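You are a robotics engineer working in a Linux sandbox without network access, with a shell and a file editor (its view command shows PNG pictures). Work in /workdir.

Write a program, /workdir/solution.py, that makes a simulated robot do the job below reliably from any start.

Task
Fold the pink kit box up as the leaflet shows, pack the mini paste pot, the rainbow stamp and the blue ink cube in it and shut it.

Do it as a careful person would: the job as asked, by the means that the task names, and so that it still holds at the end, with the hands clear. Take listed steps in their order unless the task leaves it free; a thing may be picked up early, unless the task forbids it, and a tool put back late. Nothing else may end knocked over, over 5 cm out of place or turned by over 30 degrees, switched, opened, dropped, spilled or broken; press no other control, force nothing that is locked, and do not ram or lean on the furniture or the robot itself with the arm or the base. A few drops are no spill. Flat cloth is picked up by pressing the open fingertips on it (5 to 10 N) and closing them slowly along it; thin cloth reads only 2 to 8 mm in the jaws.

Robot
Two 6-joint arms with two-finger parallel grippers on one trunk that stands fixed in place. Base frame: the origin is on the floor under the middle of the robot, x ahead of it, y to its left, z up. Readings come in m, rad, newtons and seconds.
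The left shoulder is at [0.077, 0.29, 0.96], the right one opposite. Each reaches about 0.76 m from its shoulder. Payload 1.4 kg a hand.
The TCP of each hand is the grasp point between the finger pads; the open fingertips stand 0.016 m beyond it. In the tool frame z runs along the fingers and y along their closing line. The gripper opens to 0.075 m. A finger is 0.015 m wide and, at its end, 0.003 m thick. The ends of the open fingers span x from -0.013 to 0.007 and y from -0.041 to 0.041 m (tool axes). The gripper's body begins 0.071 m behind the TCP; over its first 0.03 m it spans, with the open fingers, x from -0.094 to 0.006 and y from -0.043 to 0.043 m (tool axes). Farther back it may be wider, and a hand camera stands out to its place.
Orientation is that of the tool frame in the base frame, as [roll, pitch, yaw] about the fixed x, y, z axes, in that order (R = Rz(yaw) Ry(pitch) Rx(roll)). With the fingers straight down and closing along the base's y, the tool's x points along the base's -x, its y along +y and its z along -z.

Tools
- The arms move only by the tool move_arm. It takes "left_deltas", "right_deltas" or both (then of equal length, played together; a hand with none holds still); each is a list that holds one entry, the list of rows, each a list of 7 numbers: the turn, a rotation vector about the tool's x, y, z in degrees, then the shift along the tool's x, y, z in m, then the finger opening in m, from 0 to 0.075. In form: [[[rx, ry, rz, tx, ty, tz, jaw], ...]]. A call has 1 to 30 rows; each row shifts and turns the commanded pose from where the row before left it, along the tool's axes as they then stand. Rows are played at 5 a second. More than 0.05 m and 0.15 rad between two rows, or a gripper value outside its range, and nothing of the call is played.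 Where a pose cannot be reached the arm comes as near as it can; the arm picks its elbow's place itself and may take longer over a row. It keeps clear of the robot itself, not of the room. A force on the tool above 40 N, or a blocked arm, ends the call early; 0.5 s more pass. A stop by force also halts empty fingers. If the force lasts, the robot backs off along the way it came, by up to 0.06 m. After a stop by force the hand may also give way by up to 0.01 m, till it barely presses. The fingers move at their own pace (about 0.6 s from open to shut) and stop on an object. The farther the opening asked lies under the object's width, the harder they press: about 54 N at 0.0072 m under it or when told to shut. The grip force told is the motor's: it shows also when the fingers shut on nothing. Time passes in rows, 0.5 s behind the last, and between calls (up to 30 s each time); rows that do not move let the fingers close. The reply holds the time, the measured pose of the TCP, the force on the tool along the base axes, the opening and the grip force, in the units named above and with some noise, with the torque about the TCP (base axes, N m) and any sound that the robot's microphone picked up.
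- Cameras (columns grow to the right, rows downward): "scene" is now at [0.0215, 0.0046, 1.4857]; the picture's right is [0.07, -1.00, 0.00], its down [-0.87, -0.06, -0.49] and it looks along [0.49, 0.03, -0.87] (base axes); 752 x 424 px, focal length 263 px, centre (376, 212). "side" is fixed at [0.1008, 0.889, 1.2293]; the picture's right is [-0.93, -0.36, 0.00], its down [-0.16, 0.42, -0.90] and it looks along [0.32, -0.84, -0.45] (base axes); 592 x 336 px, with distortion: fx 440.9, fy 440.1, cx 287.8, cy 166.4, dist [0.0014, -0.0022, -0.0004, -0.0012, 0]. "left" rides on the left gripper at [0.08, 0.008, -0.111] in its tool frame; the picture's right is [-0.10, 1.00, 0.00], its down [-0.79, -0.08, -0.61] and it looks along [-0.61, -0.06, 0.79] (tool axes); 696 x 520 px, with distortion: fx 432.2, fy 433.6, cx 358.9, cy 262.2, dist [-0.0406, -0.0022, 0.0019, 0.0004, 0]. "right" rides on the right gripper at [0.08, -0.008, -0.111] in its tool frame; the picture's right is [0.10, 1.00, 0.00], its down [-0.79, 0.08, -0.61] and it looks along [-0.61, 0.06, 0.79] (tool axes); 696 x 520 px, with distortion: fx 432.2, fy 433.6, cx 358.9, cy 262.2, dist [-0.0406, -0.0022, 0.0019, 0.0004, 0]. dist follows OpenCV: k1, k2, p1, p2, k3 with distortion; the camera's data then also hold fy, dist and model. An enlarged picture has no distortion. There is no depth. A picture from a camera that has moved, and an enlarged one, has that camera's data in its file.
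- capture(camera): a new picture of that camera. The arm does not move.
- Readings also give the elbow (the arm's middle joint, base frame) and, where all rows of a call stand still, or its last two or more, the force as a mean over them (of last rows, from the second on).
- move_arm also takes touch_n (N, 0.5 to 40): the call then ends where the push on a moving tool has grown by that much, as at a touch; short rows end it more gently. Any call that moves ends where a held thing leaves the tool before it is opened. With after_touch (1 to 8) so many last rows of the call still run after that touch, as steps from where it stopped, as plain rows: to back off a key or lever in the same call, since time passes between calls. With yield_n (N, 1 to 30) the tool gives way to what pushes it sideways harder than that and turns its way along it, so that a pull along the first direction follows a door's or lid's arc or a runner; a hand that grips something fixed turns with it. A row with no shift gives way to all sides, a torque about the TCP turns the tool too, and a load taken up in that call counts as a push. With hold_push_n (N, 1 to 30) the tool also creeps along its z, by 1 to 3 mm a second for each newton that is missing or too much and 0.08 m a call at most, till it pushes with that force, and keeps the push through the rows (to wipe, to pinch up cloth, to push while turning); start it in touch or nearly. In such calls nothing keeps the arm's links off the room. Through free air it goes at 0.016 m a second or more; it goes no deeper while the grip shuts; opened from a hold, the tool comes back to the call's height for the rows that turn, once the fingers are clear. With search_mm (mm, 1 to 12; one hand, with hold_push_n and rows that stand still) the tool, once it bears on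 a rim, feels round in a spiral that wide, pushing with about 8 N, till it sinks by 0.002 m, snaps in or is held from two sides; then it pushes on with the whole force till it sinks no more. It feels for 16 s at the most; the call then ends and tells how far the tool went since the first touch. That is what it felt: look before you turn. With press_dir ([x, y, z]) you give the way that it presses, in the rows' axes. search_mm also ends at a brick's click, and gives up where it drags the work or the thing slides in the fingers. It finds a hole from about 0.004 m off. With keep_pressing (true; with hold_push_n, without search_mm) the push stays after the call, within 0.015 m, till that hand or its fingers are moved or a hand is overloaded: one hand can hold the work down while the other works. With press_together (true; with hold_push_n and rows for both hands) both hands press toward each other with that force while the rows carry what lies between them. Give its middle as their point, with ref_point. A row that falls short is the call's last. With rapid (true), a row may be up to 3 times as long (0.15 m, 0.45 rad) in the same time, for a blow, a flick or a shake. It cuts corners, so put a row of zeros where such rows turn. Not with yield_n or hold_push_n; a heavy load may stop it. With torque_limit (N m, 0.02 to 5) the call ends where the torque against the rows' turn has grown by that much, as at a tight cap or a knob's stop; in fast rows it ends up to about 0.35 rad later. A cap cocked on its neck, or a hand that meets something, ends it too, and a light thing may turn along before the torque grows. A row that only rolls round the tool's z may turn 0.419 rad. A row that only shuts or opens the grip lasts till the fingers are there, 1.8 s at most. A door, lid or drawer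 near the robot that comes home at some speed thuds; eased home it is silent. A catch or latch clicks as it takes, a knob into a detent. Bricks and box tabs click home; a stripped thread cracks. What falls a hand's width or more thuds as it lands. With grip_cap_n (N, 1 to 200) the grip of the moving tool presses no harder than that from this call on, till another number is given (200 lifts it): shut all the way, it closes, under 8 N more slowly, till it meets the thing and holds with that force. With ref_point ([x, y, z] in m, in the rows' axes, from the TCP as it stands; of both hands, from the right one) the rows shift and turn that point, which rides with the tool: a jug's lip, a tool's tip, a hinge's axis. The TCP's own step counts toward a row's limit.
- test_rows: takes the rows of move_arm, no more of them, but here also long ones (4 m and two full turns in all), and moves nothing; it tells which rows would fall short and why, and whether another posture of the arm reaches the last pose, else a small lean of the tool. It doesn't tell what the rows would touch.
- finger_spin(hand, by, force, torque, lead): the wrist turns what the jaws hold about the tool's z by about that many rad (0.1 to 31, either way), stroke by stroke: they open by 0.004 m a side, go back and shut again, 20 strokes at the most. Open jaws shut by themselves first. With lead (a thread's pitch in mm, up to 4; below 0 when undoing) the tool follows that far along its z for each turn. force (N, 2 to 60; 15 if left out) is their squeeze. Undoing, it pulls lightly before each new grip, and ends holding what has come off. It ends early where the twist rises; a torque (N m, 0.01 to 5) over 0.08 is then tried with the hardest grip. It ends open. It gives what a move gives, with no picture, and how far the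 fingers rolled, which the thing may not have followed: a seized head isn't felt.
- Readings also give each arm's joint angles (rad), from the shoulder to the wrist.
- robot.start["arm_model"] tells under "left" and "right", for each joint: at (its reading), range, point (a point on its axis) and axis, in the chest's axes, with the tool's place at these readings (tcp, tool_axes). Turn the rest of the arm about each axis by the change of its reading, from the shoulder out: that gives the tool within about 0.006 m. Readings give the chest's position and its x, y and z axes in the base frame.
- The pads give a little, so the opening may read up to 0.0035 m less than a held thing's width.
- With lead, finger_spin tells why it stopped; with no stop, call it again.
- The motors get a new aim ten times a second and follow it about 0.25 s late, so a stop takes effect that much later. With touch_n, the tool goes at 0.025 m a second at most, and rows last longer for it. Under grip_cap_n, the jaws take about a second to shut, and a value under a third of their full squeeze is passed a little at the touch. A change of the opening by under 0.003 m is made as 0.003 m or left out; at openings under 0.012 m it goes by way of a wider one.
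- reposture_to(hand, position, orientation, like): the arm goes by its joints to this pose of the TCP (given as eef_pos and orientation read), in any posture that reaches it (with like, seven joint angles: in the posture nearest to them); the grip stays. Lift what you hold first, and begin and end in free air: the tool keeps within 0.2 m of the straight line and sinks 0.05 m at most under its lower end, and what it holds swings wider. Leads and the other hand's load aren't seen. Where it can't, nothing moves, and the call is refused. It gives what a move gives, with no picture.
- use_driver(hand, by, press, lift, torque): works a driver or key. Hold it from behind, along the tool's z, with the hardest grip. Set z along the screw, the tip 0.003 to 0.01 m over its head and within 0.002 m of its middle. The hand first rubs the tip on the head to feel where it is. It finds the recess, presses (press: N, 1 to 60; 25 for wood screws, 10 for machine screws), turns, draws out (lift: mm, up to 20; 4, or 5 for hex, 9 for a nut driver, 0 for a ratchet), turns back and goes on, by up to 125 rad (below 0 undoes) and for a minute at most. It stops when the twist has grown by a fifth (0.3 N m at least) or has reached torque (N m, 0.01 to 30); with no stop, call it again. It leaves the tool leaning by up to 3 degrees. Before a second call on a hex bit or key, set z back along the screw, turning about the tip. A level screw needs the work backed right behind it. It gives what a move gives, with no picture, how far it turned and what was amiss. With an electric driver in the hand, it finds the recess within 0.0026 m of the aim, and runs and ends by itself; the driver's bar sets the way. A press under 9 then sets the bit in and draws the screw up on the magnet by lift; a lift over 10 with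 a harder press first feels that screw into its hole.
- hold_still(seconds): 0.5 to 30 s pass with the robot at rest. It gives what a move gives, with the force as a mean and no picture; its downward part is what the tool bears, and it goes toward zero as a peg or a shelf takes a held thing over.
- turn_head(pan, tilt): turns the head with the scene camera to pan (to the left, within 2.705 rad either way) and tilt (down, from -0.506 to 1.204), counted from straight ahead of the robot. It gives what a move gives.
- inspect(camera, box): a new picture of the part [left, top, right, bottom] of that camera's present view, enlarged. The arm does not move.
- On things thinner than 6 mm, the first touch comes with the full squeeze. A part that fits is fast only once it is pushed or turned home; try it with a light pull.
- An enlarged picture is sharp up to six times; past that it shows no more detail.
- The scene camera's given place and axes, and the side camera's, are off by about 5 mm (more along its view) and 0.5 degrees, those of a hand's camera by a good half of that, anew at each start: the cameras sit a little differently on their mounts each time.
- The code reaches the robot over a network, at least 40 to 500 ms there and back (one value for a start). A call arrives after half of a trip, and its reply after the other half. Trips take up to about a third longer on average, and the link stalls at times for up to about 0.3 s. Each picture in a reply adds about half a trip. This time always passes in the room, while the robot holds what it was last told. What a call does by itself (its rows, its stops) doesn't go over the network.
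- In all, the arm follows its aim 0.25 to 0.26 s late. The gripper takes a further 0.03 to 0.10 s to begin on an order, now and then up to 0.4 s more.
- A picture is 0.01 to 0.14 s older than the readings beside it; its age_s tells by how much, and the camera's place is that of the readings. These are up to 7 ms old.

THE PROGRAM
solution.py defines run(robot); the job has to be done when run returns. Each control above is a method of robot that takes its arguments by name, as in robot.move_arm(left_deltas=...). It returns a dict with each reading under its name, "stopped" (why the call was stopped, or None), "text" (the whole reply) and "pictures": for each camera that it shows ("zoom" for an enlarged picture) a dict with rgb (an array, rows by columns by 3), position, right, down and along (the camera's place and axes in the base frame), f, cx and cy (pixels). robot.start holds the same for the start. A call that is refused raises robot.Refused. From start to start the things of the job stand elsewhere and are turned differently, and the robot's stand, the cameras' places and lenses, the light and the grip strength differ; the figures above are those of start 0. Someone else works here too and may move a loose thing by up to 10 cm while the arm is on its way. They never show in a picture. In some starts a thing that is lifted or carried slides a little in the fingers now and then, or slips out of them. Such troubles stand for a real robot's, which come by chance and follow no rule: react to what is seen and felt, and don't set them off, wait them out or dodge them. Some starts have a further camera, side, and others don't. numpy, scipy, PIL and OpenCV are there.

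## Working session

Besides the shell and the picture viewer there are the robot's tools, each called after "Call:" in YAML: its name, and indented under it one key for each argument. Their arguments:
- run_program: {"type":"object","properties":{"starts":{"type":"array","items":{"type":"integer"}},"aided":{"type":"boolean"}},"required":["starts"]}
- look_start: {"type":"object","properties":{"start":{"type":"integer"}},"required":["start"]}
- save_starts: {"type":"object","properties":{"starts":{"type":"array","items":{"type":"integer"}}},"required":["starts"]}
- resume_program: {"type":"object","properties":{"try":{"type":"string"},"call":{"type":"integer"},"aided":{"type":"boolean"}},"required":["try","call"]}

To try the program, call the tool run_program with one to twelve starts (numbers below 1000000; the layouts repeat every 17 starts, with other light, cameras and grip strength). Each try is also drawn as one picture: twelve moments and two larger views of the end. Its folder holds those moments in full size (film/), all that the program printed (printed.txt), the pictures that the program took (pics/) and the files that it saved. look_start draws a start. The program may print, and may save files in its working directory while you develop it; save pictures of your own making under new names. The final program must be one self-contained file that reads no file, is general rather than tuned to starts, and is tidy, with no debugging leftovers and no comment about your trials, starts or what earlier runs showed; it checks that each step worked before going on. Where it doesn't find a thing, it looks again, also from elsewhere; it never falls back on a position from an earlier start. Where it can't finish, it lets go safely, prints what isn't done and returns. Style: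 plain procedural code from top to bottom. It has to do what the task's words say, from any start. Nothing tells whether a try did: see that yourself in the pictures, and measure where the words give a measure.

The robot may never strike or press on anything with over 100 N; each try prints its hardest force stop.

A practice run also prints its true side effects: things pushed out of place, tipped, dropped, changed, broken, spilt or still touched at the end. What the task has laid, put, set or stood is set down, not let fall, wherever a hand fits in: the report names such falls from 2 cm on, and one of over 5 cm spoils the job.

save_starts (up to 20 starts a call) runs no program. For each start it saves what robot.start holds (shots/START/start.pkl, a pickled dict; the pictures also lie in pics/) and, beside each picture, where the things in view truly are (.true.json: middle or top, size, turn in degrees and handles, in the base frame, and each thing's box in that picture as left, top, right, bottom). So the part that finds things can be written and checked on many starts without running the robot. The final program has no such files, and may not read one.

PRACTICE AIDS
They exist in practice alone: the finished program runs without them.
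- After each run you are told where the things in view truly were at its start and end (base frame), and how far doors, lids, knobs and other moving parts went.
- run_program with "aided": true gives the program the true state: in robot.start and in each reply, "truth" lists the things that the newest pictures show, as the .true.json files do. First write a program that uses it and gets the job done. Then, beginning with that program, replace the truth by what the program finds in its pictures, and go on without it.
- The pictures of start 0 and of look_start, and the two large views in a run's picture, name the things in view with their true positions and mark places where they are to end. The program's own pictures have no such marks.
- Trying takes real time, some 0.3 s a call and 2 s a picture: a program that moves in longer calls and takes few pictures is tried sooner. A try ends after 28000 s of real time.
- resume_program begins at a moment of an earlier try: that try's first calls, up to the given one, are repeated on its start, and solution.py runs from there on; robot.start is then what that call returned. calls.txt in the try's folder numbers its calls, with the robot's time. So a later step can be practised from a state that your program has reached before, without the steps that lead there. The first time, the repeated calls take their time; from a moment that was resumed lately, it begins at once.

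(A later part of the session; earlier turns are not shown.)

```bash
cd /workdir; cat dev/see.py dev/things.py
```

```text
# ---- seeing the box ---------------------------------------------------------------------
HINGES = list(PANELS)[1:]
STEP = 7
def border(name):
    """Points along a panel's free edges and its own crease, and the way out from each."""
    c = np.array(PANELS[name][3]); P, out = [], []
    for a, b in zip(c, np.roll(c, 1, 0)):
        t = np.arange(0.003, np.linalg.norm(b - a) - 0.002, 0.005); d = unit(b - a); n = np.array([d[1], -d[0]])
        P += list(a + t[:, None] * d); out += [n * np.sign(n @ (a - c.mean(0)))] * len(t)
    children = [np.float32(panel[3]) for panel in PANELS.values() if panel[0] == name]
    k = [all(cv2.pointPolygonTest(child, tuple(p), True) < -0.001 for child in children) for p in P]; P, out = np.array(P)[k], np.array(out)[k]
    P[:, 1] -= 0.002 * (P[:, 1] < -0.191) * (np.abs(np.abs(P[:, 0]) - 0.0452) < 0.017)
    return np.c_[P, np.full(len(P), CARD / 2)], np.c_[out, np.zeros(len(P))]
BORDERS = {name: border(name) for name in HINGES}
CORNERS = {name: np.array([(*c, CARD / 2) for c in panel[3]]) for name, panel in PANELS.items()}
def pixels(v, P):
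    return P[..., :2] / np.maximum(P[..., 2:], 0.02) * v['f'] + v['centre']
def sample(image, uv):
    """A picture's values at many places; zero outside it."""
    n = uv[..., 0].size; flat = np.zeros((n // 1024 * 1024 + 1024, 2), np.float32); flat[:n] = uv.reshape(-1, 2)
    return cv2.remap(image, flat.reshape(-1, 1024, 2), None, cv2.INTER_LINEAR).reshape(len(flat), -1)[:n].reshape(uv.shape[:-1] + image.shape[2:])
def robot_hides(M, rays):
    """Which rays of the camera at M may meet a hand, an arm or the beam."""
    rays = rays @ M[:3, :3].T; hands = [(inv(here(h)), gap(h)) for h in H]
    balls = np.vstack([swept(h, here(h), 0)[-13:] for h in H]); t = np.full(len(rays), 0.04); hit = np.zeros(len(rays), bool); live = np.arange(len(rays))
    for _ in range(24):
        P = M[:3, 3] + t[live, None] * rays[live]; beam = np.linalg.norm(np.maximum(0, [P[:, 0] - 0.15, P[:, 2] - 0.85, 0.8 - P[:, 2]]), axis=0)
        d = np.minimum.reduce([hand_distance(tf(G, P), jaw) for G, jaw in hands] + [(cdist(P, balls[:, :3]) - balls[:, 3]).min(1) - 0.004, beam - 0.008])
        met = d < 0.001 + 0.005 * t[live]; hit[live[met]] = True; t[live] += d; live = live[~met & (P[:, 2] > 0.72)]
    return hit
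def prepare(camera, picture, M):
    """A picture without distortion, taken from the pose M, with maps of what is pink, of its edges, and of what may be hidden."""
    f = picture['f']; K = np.array([[f, 0, picture['cx']], [0, picture.get('fy', f), picture['cy']], [0, 0, 1.]]); plain = K.copy(); plain[1, 1] = f
    rgb = cv2.undistort(picture['rgb'], K, np.array(picture.get('dist', [0.] * 5)), None, plain).astype(np.float32) * S['balance'][camera]
    rgb = cv2.GaussianBlur(rgb, (0, 0), 0.8); r, g, b = np.moveaxis(rgb, -1, 0); tint = (r + b) / 2 - g
    pink = ((tint > 0.085 * g + 4) & (r > b + 2) & (b > g) & (r > 62)).astype(np.uint8); inner = cv2.erode(cv2.morphologyEx(pink, cv2.MORPH_CLOSE, np.ones((7, 7))), np.ones((5, 5)))
    slope = lambda image: [cv2.Sobel(image, cv2.CV_32F, *d) / 8 for d in ((1, 0), (0, 1))]
    height, width = g.shape; u, w = np.meshgrid(np.arange(STEP // 2, width, STEP), np.arange(STEP // 2, height, STEP))
    rays = unit(np.stack([u - K[0, 2], w - K[1, 2], f + 0 * u], -1).reshape(-1, 3)); hidden = robot_hides(M, rays)
    shown = lambda: cv2.erode(cv2.resize(1 - np.float32(hidden.reshape(u.shape)), None, None, STEP, STEP, cv2.INTER_NEAREST), np.ones((7, 7)), borderValue=0); clear = shown()
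    for name, thing in S['things'].items(): hidden |= np.linalg.norm(np.cross(rays, tf(inv(M) @ thing, [0, 0, 0.012])), axis=1) < 0.031
    down = rays @ M[:3, :3].T; reach = (M[2, 3] - S['board'][2, 3]) / np.maximum(1e-3, -down[:, 2]); ground = tf(inv(S['board']), M[:3, 3] + reach[:, None] * down)
    seen = pink[w, u].ravel() > 0; near = cv2.dilate(pink, np.ones((5, 5))); area = (np.minimum(reach, np.linalg.norm(M[:3, 3] - S['B'][:3, 3]) + 0.05) * 1000 * STEP / f) ** 2
    return dict(M=M, f=f, centre=K[:2, 2], rgb=rgb, camera=camera, clear=clear, free=shown(), rays=np.float32(rays), pink=pink,
                bare=g[w, u].ravel()[~seen & ~hidden & (np.abs(ground[:, :2]) < BOARD).all(1)],
                worth=np.float32(area * np.where(seen, (ground[:, 0] < 0.19) & (np.abs(ground[:, 1]) < 0.42), -0.7 * ~hidden)),
                slopes=np.dstack([s * near / 6 for s in slope(tint)] + [s * inner / 0.04 for s in slope(np.log(g + 10))]))
def first_hit(F, P):
    """How many times as far as the points P the first panel lies on their rays; the panels' poses F and the points are in the camera's frame."""
    out = np.float32(99); P = np.float32(np.swapaxes(P, -1, -2))
    for name, M in F.items():
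        V = tf(M, CORNERS[name]); sides = np.cross(V, np.roll(V, 1, -2)); sides *= np.sign(dot(sides, V.mean(-2, keepdims=True)))
        d = np.float32(np.concatenate([sides, (M[..., :3, 2] / (dot(M[..., :3, 2], V[..., 0, :]) + 1e-9))[..., None, :]], -2)) @ P
        out = np.where(d[..., :-1, :].min(-2) > 0, np.minimum(out, 1 / np.maximum(1e-6, d[..., -1, :])), out)
    return out
def edges(v, F, names, offsets):
    """For the borders of these panels: where they show, the way across, whether they stand free and in sight, and how much of an edge lies at each offset."""
    shape = np.broadcast_shapes(*[F[n].shape for n in names]); M = np.stack([np.broadcast_to(F[n], shape) for n in names], -3)
    M = M[..., np.repeat(range(len(names)), [len(BORDERS[n][0]) for n in names]), :3, :]; P, out = (np.vstack([BORDERS[n][i] for n in names]) for i in (0, 1))
    P, out, up = np.einsum('...ij,...j', M[..., :3], P) + M[..., 3], np.einsum('...ij,...j', M[..., :3], out), M[..., 2]
    across = unit(np.cross(np.cross(out, up), P)); across *= np.sign(dot(across, out)); n = unit(across[..., :2])
    uv = pixels(v, P + across * np.abs(dot(across, up)) * CARD / 2); beyond = first_hit(F, P + 0.0025 * across)
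    shown = ((beyond - 1) * P[..., 2] > 0.008) & (sample(v['free'], uv) > 0.5) & (P[..., 2] > 0.05)
    g = sample(v['slopes'], uv[..., None, :] + n[..., None, :] * offsets[:, None]); g = g[..., 0::2] * n[..., None, :1] + g[..., 1::2] * n[..., None, 1:]
    return uv, n, shown, np.where(beyond[..., None] > 9, -g[..., 0], np.abs(g[..., 1])), beyond > 9
def agreement(views, B, ang, names=()):
    """How well states of the box explain the pictures, in square millimetres: by what is pink, and by the edges of the named panels."""
    total = 0; offsets = np.arange(-4.5, 5, 1.5)
    for v in views:
        F = frames(inv(v['M']) @ B, ang); total = total + (first_hit(F, v['rays']) < 9) @ v['worth']
        if names:
            _, _, shown, strength, _ = edges(v, F, names, offsets)
            total = total + 20 * (shown * ((np.minimum(1, strength) * np.exp(-offsets ** 2 / 40)).max(-1) - 0.4)).sum(-1)
    return total
def slide_to_fit(views, B, ang, most):
    """The place on the table where the box covers the pink best."""
    x, y, yaw = grid(*[[0, -1, 1]] * 3)
    for step in 0.002 * 2 ** np.arange(int(np.log2(most / 0.002)), -1, -1):
        for _ in range(8):
            C = poses(turns(Z, 300 * step * yaw) @ B[:3, :3], B[:3, 3] + step * np.c_[x, y, 0 * x]); i = (agreement(views, C, ang) - 15 * (x * x + y * y + yaw * yaw)).argmax(); B = C[i]
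            if i == 0: break
    return B
def below(name):
    return [name] + [n for child, panel in PANELS.items() if panel[0] == name for n in below(child)]
GROUPS = [(['back wall', 'lid'], 10), (['left side'], 4), (['right side'], 4), (['front wall', 'wall top', 'inner wall'], 18)] + [([n], 4) for n in HINGES if 'ear' in n or 'wing' in n or n == 'flap']
MOST = {n: 100 if 'ear' in n else 95 for n in HINGES if n not in ('wall top', 'inner wall')}  # card springs back to no more than this
def scan_hinges(views, B, ang, expected, spread):
    """Try each hinge that has been bent over its whole range; an angle far from the expected one needs good evidence."""
    ang = dict(ang)
    for group, step in GROUPS:
        loose = max(spread[n] for n in group)
        if loose == 0 or loose < 5 and max(ang[n] for n in group) < 6: continue
        for axes in (lambda n: np.arange(0, 109 if len(group) > 1 else 100, step), lambda n: ang[n] + np.arange(-2, 3) * step / 3)[:len(group)]:
            C = {n: np.r_[ang[n], expected[n], c] for n, c in zip(group, grid(*map(axes, group)))}
            doubt = sum(np.minimum(0.4 * (C[n] - expected[n]) ** 2, 120 + 2 * np.abs(C[n] - expected[n])) for n in group) * (1 if loose > 5 else 4)
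            i = (agreement(views, B, {**ang, **C}, below(group[0])) - doubt).argmax(); ang.update({n: C[n][i] for n in group})
    return ang
def fit_edges(views, B, ang, spread, reaches, pivot=(0, 0, 0)):
    """Fit the box's pose and angles, and each camera's pose, to the edges found within `reaches` pixels of where they should be.
    spread: how far the pose (about the box's point `pivot`), the angles and each camera may be off. The cameras' poses are changed in the views."""
    n = 6 + len(HINGES); spread = np.maximum(1e-7, spread); home = [v['M'] for v in views]; x = np.zeros(n + 6 * len(views))
    unpack = lambda x: (B @ poses(Rv(x[..., :3]), x[..., 3:6] + pivot, pivot), {**ang, **{k: ang[k] + np.degrees(x[..., 6 + j]) for j, k in enumerate(HINGES)}})
    for reach in reaches:
        offsets = np.arange(-reach - 1, reach + 1.1, 0.5); J, off, found = [], [], []
        for i, v in enumerate(views):
            own = np.r_[0:n, n + 6 * i:n + 6 * i + 6]; xs = x[own] + np.vstack([np.zeros(n + 6), 1e-5 * np.eye(n + 6)]); C, a = unpack(xs)
            F = frames(inv(home[i] @ nudge(xs[:, n:])) @ C, a); _, across, shown, g, outer = edges(v, {k: M[0] for k, M in F.items()}, HINGES, offsets)
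            uv = pixels(v, np.concatenate([tf(F[k], BORDERS[k][0]) for k in HINGES], 1))
            peak = (g[:, 2:-2] >= g[:, 1:-3]) & (g[:, 2:-2] >= g[:, 3:-1]); j = (peak * g[:, 2:-2] * np.exp(-(offsets[2:-2] / reach) ** 2)).argmax(1)
            top = np.take_along_axis(g, j[:, None] + np.arange(5), 1); k = shown & (top[:, 2] > 0.45) & peak.any(1); w = np.maximum(1e-6, top - 0.5 * top[:, 2:3])
            rows = np.zeros((k.sum(), len(x))); rows[:, own] = ((uv[1:] - uv[0]) * across).sum(-1).T[k] / 1e-5
            J.append(rows); off.append((offsets[j + 2] + w @ np.arange(-1, 1.1, 0.5) / w.sum(1))[k]); found.append((k, shown, (np.minimum(1, top[:, 2]) ** 2 * np.where(outer, 1, 0.3))[k]))
        J, off, sure = np.vstack(J), np.concatenate(off), np.concatenate([f[2] for f in found]); d = 0 * x; scale = max(0.6, reach / 4)
        for _ in range(6):
            w = sure / (1 + ((off - J @ d) / scale) ** 2) ** 2 / scale ** 2; A = J.T @ (J * w[:, None]) + np.diag(spread ** -2)
            d = np.linalg.solve(A, J.T @ (w * off) - x / spread ** 2)
        x = x + d
    for i, v in enumerate(views): v['M'] = home[i] @ nudge(x[n + 6 * i:]); v['matched'] = found[i][0].sum(); v['dbg'] = found[i]
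    C, a = unpack(x)
    return C, {k: float(a[k]) for k in a}, inv(A), off - J @ d
def camera_pose(picture):
    return poses(Rv(rv(np.array([picture['right'], picture['down'], picture['along']]).T)), np.array(picture['position']))
def white_balance(rgb):
    """Gains that make the table and the walls grey."""
    p = rgb.reshape(-1, 3).astype(np.float32); p = p[(p.min(1) > 110) & (p.max(1) < 250) & (np.ptp(p, axis=1) < 0.17 * p[:, 1])]
    return np.median(p[:, 1:2] / p, 0) if len(p) > 100 else np.ones(3, np.float32)
def eye(h):
    return here(h) @ S['arm'][h]['mount'] @ nudge(S['arm'][h]['error'][12:])
def hand_view(h):
    return prepare(h, call('capture', camera=h)['pictures'][h], eye(h))
def scene_view(P):
    """An enlarged picture of the part of the scene that holds the points P."""
    p = S['scene']; size = np.array(p['rgb'].shape[1::-1]); uv = pixels(dict(f=p['f'], centre=[p['cx'], p['cy']]), tf(inv(camera_pose(p)), P))
    low, high = uv.min(0) - 12, uv.max(0) + 12; half = np.clip(((high - low) / size).max(), 1 / 6, 1) * size / 2; middle = np.clip((low + high) / 2, half, size - half)
    p = call('inspect', camera='scene', box=[int(v) for v in (*(middle - half), *(middle + half))])['pictures']['zoom']
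    return prepare('scene', p, S['scene fix'] @ camera_pose(p))
def fit_box(views):
    """Measure the box's pose and the angles of its hinges; those that have been worked on since they were last seen may be anywhere."""
    B, ang = S['B'], S['ang']; homes = [v['M'] for v in views]; cameras = np.concatenate([np.repeat([0.005, 0.0012] if v['camera'] in H else [0.0005, 0.0004], 3) for v in views])
    spread = {n: 0 if S['locked'] and n in FRONT + SIDES else 8 if S['seen'].get(n) != ang[n] else 2 * (ang[n] != 0) for n in HINGES}; spread['wall top'] = min(3, spread['wall top'])
    pushed = any(a['push'].any() for a in S['arm'].values()); pivot = np.zeros(3)
    if S['held'] and not pushed:
        h = next(iter(S['held'])); B = here(h) @ inv(aim(h)) @ B; pivot = tf(inv(B), here(h)[:3, 3]); pose = [0.04, 0.04, 0.05, 0.002, 0.002, 0.001]
    elif pushed and lifted(): pose = [0.04, 0.04, 0.05, 0.006, 0.006, 0.004]
    else: pose = [0, 0, 0.05, 0.006, 0.006, 0]; B = lying()
    if not (pushed or S['held']):
        B = slide_to_fit(views, B, ang, 0.016)
        if explained(views, B, ang) < 0.75: B = search_box(views, B, 0.12, 40)
    for reaches in ((8, 4), (4, 2)):
        ang = scan_hinges(views, B, ang, S['ang'], spread)
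        for v, M in zip(views, homes): v['M'] = M
        B, new, cov, _ = fit_edges(views, B, ang, np.r_[pose, np.radians(list(spread.values())), cameras], reaches, pivot)
        sure = dict(zip(HINGES, np.degrees(np.sqrt(np.diag(cov)[6:])))); ang.update({n: min(new[n], MOST.get(n, 180)) for n in HINGES if spread[n] and sure[n] < 4})
    S['B'], S['ang'], S['seen'] = B, ang, {n: ang[n] for n in HINGES if sure[n] < 2.5}
def unsure(*names):
    """Note that these hinges may have been moved."""
    for name in names: S['seen'].pop(name, None)
# ---- seeing the board and the loose things ----------------------------------------------------
def read_map(v, image, P):
    """A map's values at points of the room."""
    return sample(image, pixels(v, tf(inv(v['M']), P)))
def log_colours(v):
    """The picture's logarithm, and whether it shows the robot (0), the box (0.7) or something else (1)."""
    pink = cv2.dilate(v['pink'], np.ones((3, 3))); clear = cv2.copyMakeBorder(v['clear'], 0, STEP, 0, STEP, 0)[:pink.shape[0], :pink.shape[1]]
    return np.dstack([np.log(v['rgb'] + 8), clear * (1 - 0.3 * pink)])
def slim(v):
    """What is needed of a picture to find the board."""
    return dict(M=v['M'], f=v['f'], centre=v['centre'], map=np.ascontiguousarray(log_colours(v)[..., 1::2]))
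def find_board(views):
    """Fit the board's outline to where dark meets light; gives the share of the outline that was seen so."""
    u, v = np.arange(-0.15, 0.151, 0.01), np.arange(-0.39, 0.391, 0.01)
    P = np.vstack([np.c_[u, 0 * u + BOARD[1], 0 * u], np.c_[0 * v + BOARD[0], v, 0 * v]]); out = np.repeat([Y, X], [len(u), len(v)], 0); P, out = np.vstack([P, -P]), np.vstack([out, -out])
    def contrast(C, view, width):
        foot = P - 0.008 * Z * (dot(tf(inv(S['board']), view['M'][:3, 3]) - P, out) > 0)
        inside, outside = (read_map(view, view['map'], tf(C, foot + s * width * out)) for s in (-1, 1))
        return np.clip(np.exp(outside[..., 0] - inside[..., 0]) - 1, -0.3, 1.5) * (np.minimum(inside[..., 1], outside[..., 1]) > 0.99)
    for step, n in (0.009, 9), (0.004, 3), (0.002, 2), (0.001, 2), (0.0004, 2):
        x, y, yaw = grid(*[np.arange(-n, n + 1) * step] * 3); C = S['board'] @ poses(turns(Z, 180 * yaw), np.c_[x, y, 0 * x]); score = 0
        for view in views: score = score + piecemeal(contrast, C, view, max(0.0012, step))
        i = score.sum(1).argmax(); S['board'] = C[i]
    return (score[i] > 0.3).mean()
def resting(u, v, yaw):
    """Poses of a thing at these places of the board: on it, tipped over its rim, or beside it."""
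    P = np.c_[u, v, 0 * u]; over = np.abs(P) - np.r_[BOARD, 1]; d = np.maximum(0, over.max(1, keepdims=True))
    tilt = (d > 0) * (d < 0.022) * np.arcsin(0.008 / (d + 0.022)); drop = np.where(d < 0.022, d * np.sin(tilt), 0.008)
    return S['board'] @ poses(Rv(np.cross(Z, np.sign(P) * (over == d)) * tilt) @ turns(Z, yaw), P - drop * Z)
def thing_maps(v):
    """For each pixel: its log colours, whether it counts, and whether it is dark, wooden, blue, white or red."""
    r, g, b = np.moveaxis(v['rgb'] + 8, -1, 0); level = np.median(v['bare']) + 8 if len(v['bare']) > 30 else 70; grey = np.abs(r - b) < 0.2 * g
    wood = np.clip(np.minimum.reduce([(r / b - 1.08) / 0.08, (g / b - 1.04) / 0.05, (1.5 - r / g) / 0.1]), 0, 1)
    return log_colours(v), np.float32(np.dstack([grey & (g < 1.7 * level), wood, b > 1.4 * r, grey & (g > 1.6 * level), (r > 1.35 * g) & (r > 1.45 * b)]))
def likeness(C, name, lie, v, logs, kinds, blur=0.0017):
    """How well a thing that lies so at the places C agrees with a picture, from -1 to 1: by its colours, by the outline of its upper part, and by the pot's pale body."""
    size = np.array(SIZES[name]); turn, low, under, colour = LIES[name][lie]; C = C @ turn; out = turns(Z, np.arange(7.5, 360, 15)) @ X; high = size[2]; tall = (high - low) / size[0]
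    edge = 0.02 * out if name == POT else out / np.abs(out).max(1, keepdims=True) * size / 2
    normal = out if name == POT else np.round(out / 1.414 / np.abs(out).max(1, keepdims=True) - 0.2 * np.sign(out))
    sight = unit(tf(inv(C), v['M'][:3, 3]) - high * Z); facing = np.maximum(0, sight @ normal.T); face = np.vstack([0.8 * edge, 0.45 * edge[::3]])[:{STAMP: 24}.get(name)]
    top = sight[:, 2:] / len(face) * np.ones(len(face)); middle = (low + high) / 2 * Z; share = 0.5 if under == DARK else 1
    parts = [(face + high * Z, np.where((name == CUBE) & (face[:, 0] > 0), WHITE, colour), np.maximum(0, top)), (edge + middle, [colour] * 24, facing * tall / 6),
             (face, [under] * len(face), share * np.maximum(0, -top)), (edge + low / 2 * Z, [under] * 24, share * facing * low / size[0] / 6)][:4 if lie else 2]
    P, kind, weight = (np.concatenate([part[i] for part in parts], i // 2) for i in range(3)); P = tf(C, P)
    found = read_map(v, kinds, P)[:, range(len(kind)), kind]
    score = (weight * (read_map(v, logs, P)[..., 3] > 0.99) * (2 * found - 1.3)).sum(1) / weight.sum(1) / 1.4
    aside = np.cross(Z, sight); flank = rim(name)[(aside[:, :2] @ rim(name).T).argmax(1)] @ np.eye(2, 3)
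    P = np.concatenate([edge + np.where((facing > 0) == (sight[:, 2:] > 0), low, high)[..., None] * Z, np.stack([middle + flank, middle - flank], 1)], 1)
    across = np.concatenate([np.cross(np.cross(Z, normal), sight[:, None]), 6 * tall * np.stack([aside, aside], 1)], 1); weight = np.linalg.norm(across, axis=-1)
    a, b = (read_map(v, logs, tf(C, P + s * unit(across))) for s in (-blur, blur)); counts = np.minimum(a[..., 3], b[..., 3]) + np.maximum(a[..., 3], b[..., 3]) > 1.69
    step = (a - b)[..., :3]
    step[:, :24] = np.median([np.roll(step[:, :24], k, 1) for k in (-1, 0, 1)], 0)
    outline = (weight * counts * (np.tanh(np.abs(step).max(-1) / (0.15 if colour == DARK else 0.5)) - 0.35)).sum(1) / weight.sum(1) / 1.3
    if colour == WOOD and lie == 0: P = tf(C, 0.2 * edge[::3] + high * Z); score -= 0.6 * (read_map(v, kinds, P)[..., DARK] * (read_map(v, logs, P)[..., 3] > 0.99)).max(1)  # a reel has a hole
    if colour != DARK: return score + outline
    facing = np.maximum(0, facing - 0.1); lid, body, foot = (read_map(v, logs, tf(C, edge + z * Z)) for z in (0.021, 0.012, 0.004))
    band = (np.minimum(lid[..., 3], body[..., 3]) > 0.99) * (np.tanh((np.minimum(body, foot + 0.3) - lid)[..., 1] / 0.6) - 0.4)
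    return np.minimum(score, 3 * score - 1) / 4 * (score > 0) + np.minimum(0, score) + 0.8 * outline + 0.9 * (facing * band).sum(1) / (facing.sum(1) + 0.3)
def nearness(v, C):
    """How much a picture counts for things at the poses C."""
    return 1 if v['camera'] == 'scene' else np.minimum(1.5, 0.25 / np.linalg.norm(v['M'][:3, 3] - C[:, :3, 3], axis=1))
def sharpen(C, name, lie, v, maps):
    """A thing's pose as a camera close by has it, with the distance taken from its size."""
    ray = unit(tf(C, 0.015 * Z) - v['M'][:3, 3]); aside = unit(np.cross(ray, Z)); axes = np.array([5 * ray, aside, np.cross(ray, aside)]); home = C[2, 3]
    if likeness(C[None], name, lie, v, *maps) < 0.3: return C
    for step in (0.0006, 0.0003):
        x = np.c_[tuple(grid(*[np.arange(-3, 4) * step] + [np.arange(-2, 3) * step] * 2, [0] if is_round(name, lie) else [-1, 0, 1]))]
        C = moved(C @ poses(turns(Z, 1.5 * x[:, 3]), np.zeros((1, 3))), x[:, :3] @ axes)
        C = C[(likeness(C, name, lie, v, *maps, 0.0007) + likeness(C, name, lie, v, *maps) - ((C[:, 2, 3] - home) / 0.015) ** 2).argmax()]
    return C
def matching(C, name, lie, views, maps):
    return sum(piecemeal(likeness, C, name, lie, view, *m) * nearness(view, C) for view, m in zip(views, maps))
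def likeliest(name, lie, views, maps):
    """Score and place of the best match for a thing that lies so: round where it was, or all over the board if it is missing."""
    was = S['things'].get(name); plain = is_round(name, lie); step = 0.004 if plain else 0.007
    x = np.c_[tuple(grid(np.arange(-0.19, 0.28, step), np.arange(-0.49, 0.45, step), [0] if plain else range(0, 180 if (name, lie) == (STAMP, 0) else 360, 30)))]
    if name not in S['missing']: x = x[np.linalg.norm(x[:, :2] - tf(inv(S['board']), was[:3, 3])[:2], axis=1) < 0.125]
    for keep, step in ((25, 0.0015 if plain else 0.003), (3, 0.0015), (1, 0.0007), (1, 0)):
        C = resting(*x.T); score = matching(C, name, lie, views, maps) - 3 * np.maximum(0, -0.03 - on_board(C[:, :3, 3]))
        if was is not None and lie == S['lie'][name]: score += 0.2 * np.exp(-np.sum((C[:, :3, 3] - was[:3, 3]) ** 2, 1) / 0.015 ** 2)
        x = (x[np.argsort(-score)[:keep], None] + np.c_[tuple(grid(*[[0, -step, step]] * 2, [0] if plain else np.arange(-3, 4) * 2000 * step))]).reshape(-1, 3)
    return score.max(), lie, C[score.argmax()]
def find_thing(name, views, maps):
    """Look for a thing, which may lie any way up once it has been lost; says whether it was seen. It has to show well in a new place, and its old one must not be hidden."""
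    was = S['things'].get(name); lies = range(len(LIES[name]) if name in S['lost'] else 1)
    score, lie, C = max([likeliest(name, lie, views, maps) for lie in lies], key=lambda match: match[0]); stayed = was is not None and apart(C, was)[0] < 0.012
    S['dbg'] = score, C, lie
    if score < (0.45 if stayed else 0.7 - 0.05 * min(4, S['again']) * (name in S['missing'])): return False
    if not stayed and name not in S['missing'] and score < 1 and matching(was[None], name, S['lie'][name], views, maps) > -0.1: return False
    for view, m in zip(views, maps):
        if nearness(view, C[None]) > 1.1: C = sharpen(C, name, lie, view, m)
    S['dbg'] = score, C, lie
    C = C @ poses(turns(Z, np.arange(0, 360, 1 if is_round(name, lie) else 180 if lie == 0 else 360)), np.zeros((1, 3)))
    S['things'][name] = C[0 if was is None else (C[:, :3, 0] @ was[:3, 0]).argmax()]; S['lie'][name] = lie; S['missing'].discard(name)
    return True
def lose(name):
    S['missing'].add(name); S['lost'].add(name)
def search_box(views, B, far, turn):
    """The place, within `far` and `turn` degrees of B, where the box covers the pink best."""
    yaws = np.arange(-turn, turn + 1, 10); x, y = grid(*[np.arange(-far, far + 0.001, 0.02)] * 2); P = cloud(SIZES, np.eye(4))[:-1:5]
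    C = poses(turns(Z, yaws)[:, None] @ B[:3, :3], B[:3, 3] + np.c_[x, y, 0 * x])
    score = sum(read_map(v, log_colours(v)[..., 3] * (2.2 * np.float32(v['pink']) - 0.7), tf(C, P)).sum(-1) for v in views)
    tries = np.array([B] + [slide_to_fit(views, C[i, score[i].argmax()], S['ang'], 0.008) for i in np.argsort(-score.max(1))[:5]])
    return tries[agreement(views, tries, S['ang']).argmax()]
def explained(views, B, ang):
    """The share of the pink in the pictures that the box accounts for."""
    return agreement(views, B, ang) / (1 + sum(np.maximum(0, v['worth']).sum() for v in views))
def look(*hands):
    """Measure the box and the loose things with the scene camera and these hands' cameras; gives the things that were seen."""
    whole = tf(S['board'], np.c_[tuple(grid([-0.2, 0.2], [-0.42, 0.2], [0]))]) if S['missing'] else np.zeros((0, 3))
    views = [scene_view(np.vstack([cloud()[:-1], whole]))] + [hand_view(h) for h in hands]; fit_box(views)
    maps = [thing_maps(v) for v in views]
    for h, (name, held) in list(S['held'].items()):
        if not S['arm'][h]['push'].any() and (np.array(apart(panel(name) @ held, here(h))) > [0.006, 4]).any(): took(h, name)
    return [name for name in SIZES if find_thing(name, views, maps)]
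```

```bash
cd /workdir; cat dev/act.py dev/job5.py
```

```text
# ---- moves -----------------------------------------------------------------------------
REST = {'left': poses(turns(Z, -65) @ turns(Y, -20) @ DOWN, np.array([0.25, 0.44, 0.95])), 'right': poses(turns(Z, 45) @ turns(Y, -28) @ DOWN, np.array([0.31, -0.27, 0.98]))}
BALL = np.array([0.001, 0, 0.0125])  # the middle of the shut fingers' end
def posture(h, G):
    return ik(S['arm'][h], G, postures(h, G))
def clearance(h, Q, jaw, near, rival, shy=0, least=-1):
    """How freely the arm stands at each of the joint angles Q; it stops short once some are under `least`."""
    G = fk(S['arm'][h], Q); balls = arm_balls(h, G, jaw); fixed = np.minimum(room_gap(h, G, balls, shy), balls[:, TIPS, 2].min(1) - S['board'][2, 3] - 0.004)
    if (fixed < least).any(): return fixed
    clear, away = gaps(G, balls, jaw, near, rival).T
    return np.minimum.reduce([fixed + np.maximum(0, fixed - 0.003), clear, away / 2 - 0.007])
def detours(h, q, *around):
    """Free postures near the joint angles q."""
    a = S['arm'][h]; M = fk(a, q); R = M[:3, :3]; home = Y * np.sign(a['point'][0, 1])
    C = [poses(turn, M[:3, 3] + up * Z + aside * home - back * R[:, 2]) for aside, back in ((0, 0), (0, 0.05), (0.12, 0)) for up in (0, 0.05, 0.11, 0.18) for turn in (R, R @ Rv(rv(R.T @ DOWN) / 2))]
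    Q = np.vstack([postures(h, np.array(C[2:] + [REST[h]])), q + np.random.default_rng(0).normal(size=(80, 6)) * [0.35, 0.3, 0.3, 0.3, 0.3, 0.4]]); Q = Q[margin(a, Q, 'safe') > 0.07]
    return list(Q[clearance(h, Q, *around) > 0.015][:30])
def free_way(h, G, *around):
    """Joint angles that lead through free air to the pose G, by way of other postures where something stands between."""
    a = S['arm'][h]
    nodes = [a['aim'], posture(h, G)]; ends = clearance(h, np.array(nodes), *around); known = {}
    def price(i, j):
        if (i, j) not in known:
            Q = joint_path([nodes[i], nodes[j]], 0.04); own = (ends - 0.002 + 0.02 * np.maximum(0, cdist(Q, nodes[:2], 'chebyshev') - 0.2)).min(1); least = np.minimum(0.003, own)
            clear = clearance(h, Q, *around, least); known[i, j] = 200 * max(0, (np.minimum(0.02, own) - clear).max()) if (clear >= least).all() else np.inf
        return known[i, j]
    way, score = [0, 1], price(0, 1)
    if score > 0:
        nodes += detours(h, nodes[0], *around); n = len(nodes); nodes += detours(h, nodes[1], *around); far = cdist(*[np.array(nodes) * [2, 2, 2, 1, 1, 0.5]] * 2, 'chebyshev') + 0.1; score += far[0, 1]
        ways = [[0, i, 1] for i in range(2, len(nodes))] + [[0, i, j, 1] for i in range(2, n) for j in range(n, len(nodes))]
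        for w in sorted(ways, key=lambda w: far[w[:-1], w[1:]].sum()):
            total = far[w[:-1], w[1:]].sum()
            for i, j in [(w[0], w[1]), (w[-2], w[-1]), (w[1], w[2])][:len(w) - 1]:
                if total < score: total += price(i, j)
            if total < score: way, score = w, total
    if score == np.inf: note('ends', ends, len(nodes)); raise Trouble('the %s hand finds no free way' % h)
    return [nodes[i] for i in way[1:]]
def travel(h, G, jaw=None):
    """Swing to the pose G; if the robot finds the way too near its body, take a wider one."""
    a = S['arm'][h]; jaw = a['jaw'] if jaw is None else jaw; around = max(jaw, gap(h) * (jaw == a['jaw'])), cloud(), rival_of(h)
    for shy in (0, 0.012, 0.025):
        way = free_way(h, G, *around, shy)
        if jaw < a['jaw'] - 0.003: grip(h, jaw)
        try: return swing(h, way, jaw)
        except Trouble as trouble:
            if 'body' not in str(trouble) or shy > 0.02: raise
def leave(h):
    """Draw a hand away from the box along the freest straight line."""
    A = aim(h); jaw = S['arm'][h]['jaw']; near = cloud(); a, b, d = grid([-0.8, -0.4, 0, 0.4, 0.8], [-0.8, -0.4, 0, 0.4, 0.8], [0.05, 0.08])
    way = np.c_[a, b, -np.ones(len(a))] @ A[:3, :3].T; way = unit(np.vstack([way, way + Z])) * np.r_[d, d][:, None]
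    G = moved(A, way[:, None] * np.array([0.15, 0.3, 0.5, 0.75, 1])[:, None]); clear = hand_gap(G, jaw, near[np.linalg.norm(near - A[:3, 3], axis=1) < 0.25])
    cost = (np.maximum(0, [0.004, 0.006, 0.01, 0.015, 0.025] - clear) * [600, 400, 200, 100, 100]).sum(1) + np.where(way[:, 2] < 0, np.inf, 0) + 0.3 * np.tile(np.hypot(a, b), 2)
    i, score = best(h, G[:, 2:], jaw, cost, near, -0.01)
    line(**{h: G[i if score < np.inf else (cost + 30 * np.maximum(0, 0.05 - room(h, G).min(1))).argmin(), -1]})
def resting_now(h):
    return np.abs(aim(h) - REST[h]).max() < 0.01
def rest(h):
    if not resting_now(h): travel(h, REST[h], 0.075 * (hand_gap(aim(h), 0.075, cloud()) > 0.01) or None)
def view_poses(h, target, far):
    """Poses from which a hand's camera sees a point past its fingers, and the way that it then looks."""
    R = stances(49)[0]; mount = S['arm'][h]['mount']; way = R @ unit(mount[:3, :3] @ [0, -0.25, 1])
    return poses(R, target - far * way, mount[:3, 3]), way
def view(h, target):
    """Look at a point from aslant with a hand's camera."""
    G, way = view_poses(h, target, 0.3); cost = 10 * np.abs(0.85 + way[:, 2]) + 0.2 * np.abs(postures(h, G) - S['arm'][h]['aim']).max(1)
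    travel(h, G[choose('look', h, G[:, None], 0.075, cost, need=0.03)], 0.075)
    return look(h)
def look_again(name, h, most=0.02):
    """Look from close by; gives the shift that a plan for this panel or thing needs."""
    was = panel(name); seen = look(h); off = np.linalg.norm(tf(panel(name), DOTS[name]) - tf(was, DOTS[name]), axis=1).max()
    if name in SIZES and name not in seen: lose(name); raise Trouble('the %s is not to be seen' % name)
    if off > most: raise Trouble('the %s lies %.0f mm from where it was expected' % (name, 1000 * off))
    return panel(name) @ inv(was)
def bear(h, push, way):
    """Add to a hand's push until its fingertip has truly come as far along `way` as it is aimed."""
    for _ in range(4):
        short = -miss(h) @ way
        if abs(short) < 0.001: break
        push = push + way * np.clip(200 * short + 0.5 * np.sign(short), -2, 2); press(h, push)
def press(h, push=(0, 0, 0), rows=2):
    """Push without moving, or stop pushing."""
    line(**{h: [aim(h)] * rows}, push={h: push})
# ---- holding the box down with shut fingers ---------------------------------------------------
def pin_spots(name, backing=None):
    """Poses in which shut fingers stand on a flat panel, and their cost; with `backing`, their shank touches that side's top edge."""
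    R, lean = stances(49); at, out, along = crease(name); G = poses(R, at + (CARD / 2 + 0.003) * Z, BALL); steps = np.arange(-2, 3) * 0.025
    s, r, k = grid(np.arange(-4, 5) * 0.016, [0], range(len(R))) if backing else grid(steps, steps if name == 'floor' else [0.02, 0.028], range(len(R))); k = k.astype(int)
    if backing:
        side = tf(fold(backing, min(86, S['ang'][backing] + 3)), DOTS[backing]); _, out, along = crease(backing)
        for _ in range(9): G = moved(G, hand_gap(G, 0, side)[:, None] * out)
    G = moved(G[k], s[:, None] * along + r[:, None] * out); cost = lean[k] / 40 + 6 * np.hypot(s, r)
    if backing: cost[hand_gap(G, 0, side[(side[:, 2] > 0.048) & (np.abs(side[:, 1]) < 0.072)]) > 0.0015] = np.inf
    return panel(name) @ G, cost
def pin_plan(h, spots, rival, near):
    """Where shut fingers best hold a panel down, clear of the other arm's coming motion."""
    G, cost = spots; away = nearest(tf(G, [-0.03, 0, -0.11]), rival[::3, :3])
    cost = cost + 25 * np.maximum(0, 0.17 - away) + np.where((on_board(tf(G, TIP)) > 0.012) & may_push(h, G, -18 * Z), 0, np.inf)
    G = np.stack([moved(G, 0.075 * Z), G], 1); i, score = best(h, G, 0, cost, near, rival=rival)
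    return G[i], score
def with_pin(hands, G, jaw, cost, near, states=(), name='floor', backing=None):
    """The best of the motions G that leaves the other hand room to hold a panel: score, hand, index and the other hand's poses."""
    found = (np.inf, None, 0, None); body = tf(G[:, G.shape[1] // 2], [-0.044, 0, -0.15])[:, 1] - S['B'][1, 3]
    spots = pin_spots(name, backing); around = [cloud([name]), np.vstack([cloud([name, backing], *s) for s in [state(), *states]])]
    for h in hands:
        across = np.maximum(0, 0.15 + body * (1 if h == 'right' else -1)); tried = set()
        for shy in (2, 12, 40):
            i, score = best(h, G, jaw, cost + shy * across, near, 0.002, [], 30); score -= shy * across[i]
            if score >= found[0] or i in tried: continue
            P, more = pin_plan(other(h), spots, swept(h, G[i], jaw), around); tried.add(i)
            if score + more < found[0]: found = (score + more, h, i, P)
    return found
def pin(h, G, force=16):
    line(**{h: moved(G, 0.008 * Z)}, step=0.02); settle(h, 0.002); line(**{h: G}, step=0.004); press(h, -force * Z, 3)
def unpin(h):
    press(h, rows=3); line(**{h: moved(aim(h), 0.075 * Z)}, step=0.02)
# ---- holding the box by a panel -----------------------------------------------------------------
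def pinches(name, along, depth, slant):
    """Grips on a panel's faces, in the flat frame: `along` its crease, `depth` from it, fingers at a slant; both ways round."""
    at, out, axis = crease(name); along, depth, slant, flip = grid(along, depth, slant, [0, 180]); R = turns(Z, slant) @ np.array([axis, Z, -out]).T @ turns(Z, flip)
    return poses(R, at + along[:, None] * axis + depth[:, None] * out), along, slant
def wall_grips(name):
    G, along, slant = pinches(name, np.arange(-0.06, 0.061, 0.015), [0.036], np.arange(-50, 51, 10))
    return moved(G, 0.0023 * Z * (name == 'front wall')), np.abs(slant) / 40 + 8 * np.abs(along)
def hold_motions(name, states, grips):
    """Motions that take a panel as it now is and bring it through the states, and the points that they have to keep clear of."""
    states = [state()] + states; G = panel_path(name, states) @ grips[:, None]
    return np.concatenate([backed(G[:, :1], 0.05), G], 1), [cloud(FRONT if name in FRONT else [name], *s) for s in states[:1] + states]
def can_follow(h, states):
    name, held = S['held'][h]; G, near = hold_motions(name, states, held[None])
    return best(h, G[:, 1:], 0.006, 0, near[1:], 0.001)[1] < 6
def took(h, name):
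    """Note how a hand, as it truly stands, holds a panel."""
    a = S['arm'][h]; a.update(aim=a['q'], push=np.zeros(3))
    if gap(h) < 0.0005: S['held'].pop(h, None); raise Trouble('the %s hand holds nothing of the %s' % (h, name))
    G = inv(panel(name)) @ aim(h); y = Z * np.sign(G[2, 1])
    S['held'][h] = (name, poses(Rv(np.cross(G[:3, 1], y)) @ G[:3, :3], np.r_[G[:2, 3], CARD / 2 + 0.0023 * (name == 'front wall')]))
def grasp(h, name, G, jaw=0.03):
    travel(h, backed(G, 0.045), jaw); G = look_again(name, h) @ G
    line(**{h: backed(G, 0.032)}); settle(h, 0.0015); line(**{h: G}, step=0.007); settle(h, 0.0015); grip(h, 0, 200); took(h, name); rep(h, 'held')
def hold(wall, states, hands=H, y=None):
    """Have a wall in a grip that can bring the box through the states; a grip that will not do is changed."""
    for h in list(S['held']):
        if can_follow(h, states): return h
        let_go(h); rest(h); look(h)
    grips, cost = wall_grips(wall); G, near = hold_motions(wall, states, grips)
    if y is not None: cost = cost + 25 * np.abs(grips[:, 1, 3] - y)
    (i, score), h = min([(best(h, G, 0.012, cost, near, 0.002, []), h) for h in hands], key=lambda plan: plan[0][1]); note('hold', wall, h, score)
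    if score == np.inf: raise Trouble('no hand finds a grip on the ' + wall)
    rest(other(h)); grasp(h, wall, G[i, 1])
    return h
def follow(states, push={}):
    """Bring the box through the states with the hands that hold it."""
    ways = {h: [] for h in S['held']}
    for B, ang in states:
        n = int((max(abs(ang[k] - S['ang'][k]) for k in ang) + apart(B, S['B'])[1]) / 8) + 1
        steps = [(between(S['B'], B, t), {k: S['ang'][k] * (1 - t) + ang[k] * t for k in ang}) for t in np.arange(1, n + 1) / n]
        for h, (name, held) in S['held'].items(): ways[h] += list(panel_path(name, steps) @ held)
        S['B'], S['ang'] = B, dict(ang)
    line(step=0.012, turn=4, push=push, **ways)
    for h in ways:
        if gap(h) < 0.0005: raise Trouble('the %s has slipped out of the %s hand' % (S['held'].pop(h)[0], h))
def let_go(h):
    if len(S['held']) == 1 and lifted(): attempt(follow, [state(lying())])
    S['held'].pop(h, None); press(h); grip(h, 0.024); leave(h)
# ---- the job ---------------------------------------------------------------------------------
def find_blank():
    """Bring the hands out of the way, and find the flat blank and the board with the scene camera."""
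    S['B'] = poses(np.eye(3), np.array([0.4, 0.1, 0.74])); S['board'] = moved(S['B'], 0.2 * X); S['ang'] = dict(FLAT); S['scene fix'] = np.eye(4)
    for h in H: swing(h, [posture(h, REST[h])], 0.075)
    for turn, most in ((0, 180), (180, 40), (0, 180)):
        S['scene'] = call('capture', camera='scene')['pictures']['scene']; v = prepare('scene', S['scene'], camera_pose(S['scene']))
        S['board'] = S['B'] = search_box([v], S['B'] @ poses(turns(Z, turn), 0.15 * Y * (turn > 0)), 0.3, most)
        v = scene_view(tf(S['B'], np.c_[tuple(grid([-0.2, 0.2], [-0.4, 0.42], [0]))])); given = v['M']; S['B'] = slide_to_fit([v], S['B'], FLAT, 0.008)
        if fit_camera(v, 0.02, 0.03, (8, 4, 2, 2)) is not None: break
    else: raise Trouble('the flat blank is not to be seen')
    lift = given[:3, 3] - v['M'][:3, 3]; v['M'] = moved(v['M'], lift); S['board'] = S['B'] = moved(S['B'], lift); S['scene fix'] = v['M'] @ inv(given)
    find_board([slim(v)])
def lookouts(h, n):
    """Widely different postures, well above the board, from which a hand's camera sees the blank."""
    rng = np.random.default_rng(0); G, way = view_poses(h, S['B'][:3, 3], rng.uniform(0.23, 0.32, (len(stances(49)[0]), 1)))
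    G = moved(G, rng.uniform(-1, 1, (len(G), 3)) * [0.04, 0.07, 0]); Q = postures(h, G); Q = Q[(way[:, 2] < -0.72) & (room(h, G) > 0.1) & (G[:, 2, 3] > S['B'][2, 3] + 0.09)]
    Q = Q[clearance(h, Q, 0.075, cloud(), rival_of(h)) > 0.04]; weight = [2, 2, 2, 1.5, 1.5, 1]; picked = [cdist(Q * weight, [Q.mean(0) * weight]).argmin()]
    while len(picked) < n: picked.append(cdist(Q * weight, Q[picked] * weight).min(1).argmax())
    return fk(S['arm'][h], Q[picked[:1] + sorted(picked[1:], key=lambda i: Q[i, 5])])
def calibrate():
    """Learn how the arms truly stand, by looking at the blank with each hand's camera; a hand starts anew if the blank was moved meanwhile."""
    seen = {h: [] for h in H}; first = S['scene fix']; views = []
    for h in H:
        for _ in range(3):
            seen[h], own, a = [], [], S['arm'][h]
            for G in [REST[h], *lookouts(h, 10)]:
                try: travel(h, G, 0.075)
                except Trouble: continue
                v = hand_view(h); v['M'] = S['B'] @ inv(slide_to_fit([v], S['B'], FLAT, 0.032)) @ v['M']; weights = fit_camera(v, 0.07, 0.03, (24, 16, 8, 4, 2, 2))
                if weights is None: note('no fit'); continue
                v['M'] = inv(S['scene fix']) @ v['M']; seen[h].append((a['read'], a['give'], v['M'], weights)); own.append(slim(v)); misfit = fit_arms(seen, first); note('cal', h, misfit)
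            hands_off(); was = S['B']; fit_box([scene_view(cloud()[:-1])])
            if len(own) > 5 and apart(was, S['B'])[0] < 0.003: break
            a['error'] = np.zeros(18); take(S['r']); a['aim'] = a['q']
        else: raise Trouble('the %s camera does not see the blank' % h)
        views += own
    share = find_board([{**v, 'M': S['scene fix'] @ v['M']} for v in views]); note('board', share)
    if share < 0.3: raise Trouble('the board is not to be seen')
    look(*H)
def release(h):
    a = S['arm'][h]
    if h in S['held']: return let_go(h)
    if a['push'].any(): press(h)
    if hand_gap(aim(h), a['jaw'], cloud()) < 0.012: grip(h, min(0.075, gap(h) + 0.02 * (gap(h) > 0.0005)), 200); leave(h)
def hands_off():
    """Ease off, set the box down, let go and bring both hands to rest."""
    for h in sorted(H, key=lambda h: h in S['held']): attempt(release, h)
    for h in sorted(H, key=lambda h: -aim(h)[2, 3]):
        if not attempt(rest, h): attempt(leave, h); attempt(rest, h)
def astray():
    """Whether the box has got far from where it is worked on; if so, it is brought back."""
    place, wall = (tray_at(np.clip(np.degrees(rv(S['B'])[2]), 5, 25)), 'front wall') if S['locked'] else (S['place'], max(SIDES, key=S['ang'].get))
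    if S['held'] or S['ang']['back wall'] > 80 or (np.array(apart(S['B'], place)) < [0.04 + 0.04 * S['locked'], 12]).all(): return False
    if cleared([S['B'], place]): carry(wall, place)
    return True
def ensure(what, done, tries, step, *arguments):
    """Do a step, take the hands away and look, until it is seen to be done; each new try goes a somewhat different way."""
    def go():
        if S['missing']: find_missing()
        elif step is start_sides or not astray(): step(*arguments)
    S['again'] = 0
    for _ in range(tries):
        if done(): break
        note('==', what); went_well = attempt(go); S['again'] += not went_well or step not in (start_sides, pack)
        if not went_well: unsure(*HINGES)
        hands_off(); attempt(look, *H)
    if not done(): raise Trouble('could not ' + what)
    mark(what)
def past(name, deg, slack=0):
    """A check that a panel stands at more than an angle; it asks for less after each try."""
    return lambda: S['ang'][name] > deg - slack * S['again']
def is_shut():
    return all(S['ang'][name] > deg for name, deg in (('back wall', 82), ('lid', 86), ('flap', 45), ('left lid wing', 45), ('right lid wing', 45)))
def steps():
    """The job: what each step is to do, the check for it, how often it may be tried, and the step itself."""
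    return [('give both sides their first bend', lambda: min(S['ang'][n] for n in SIDES) > 20, 14, start_sides),
            *[('fold the ' + n, past(n, 76, 1), 4, fold_side, n) for n in SIDES],
            *[('fold the ' + n, past(n, 72, 2), 4, fold_ear, n, 145) for n in ('right front ear', 'right back ear', 'left front ear', 'left back ear')],
            ('roll and lock the front wall', lambda: S['locked'], 5, raise_front),
            *[('set the %s square' % n, past(n, 86, 2), 4, refold, n) for n in ('right back ear', 'left back ear')],
            *[('fold the ' + n, past(n, deg, 2), 4, twist, n) for n, deg in (('right lid wing', 90), ('left lid wing', 90), ('flap', 54))],
            ('pack the pot, the stamp and the cube', lambda: all(map(packed, SIZES)), 16, pack),
            ('shut the lid', is_shut, 4, shut_lid)]
def do_job(todo):
    """Work the steps off, and say which are left if one cannot be done."""
    while todo and attempt(ensure, *todo[0]): todo.pop(0)
    if todo: hands_off(); print('Not done:', '; '.join(step[0] for step in todo))
```

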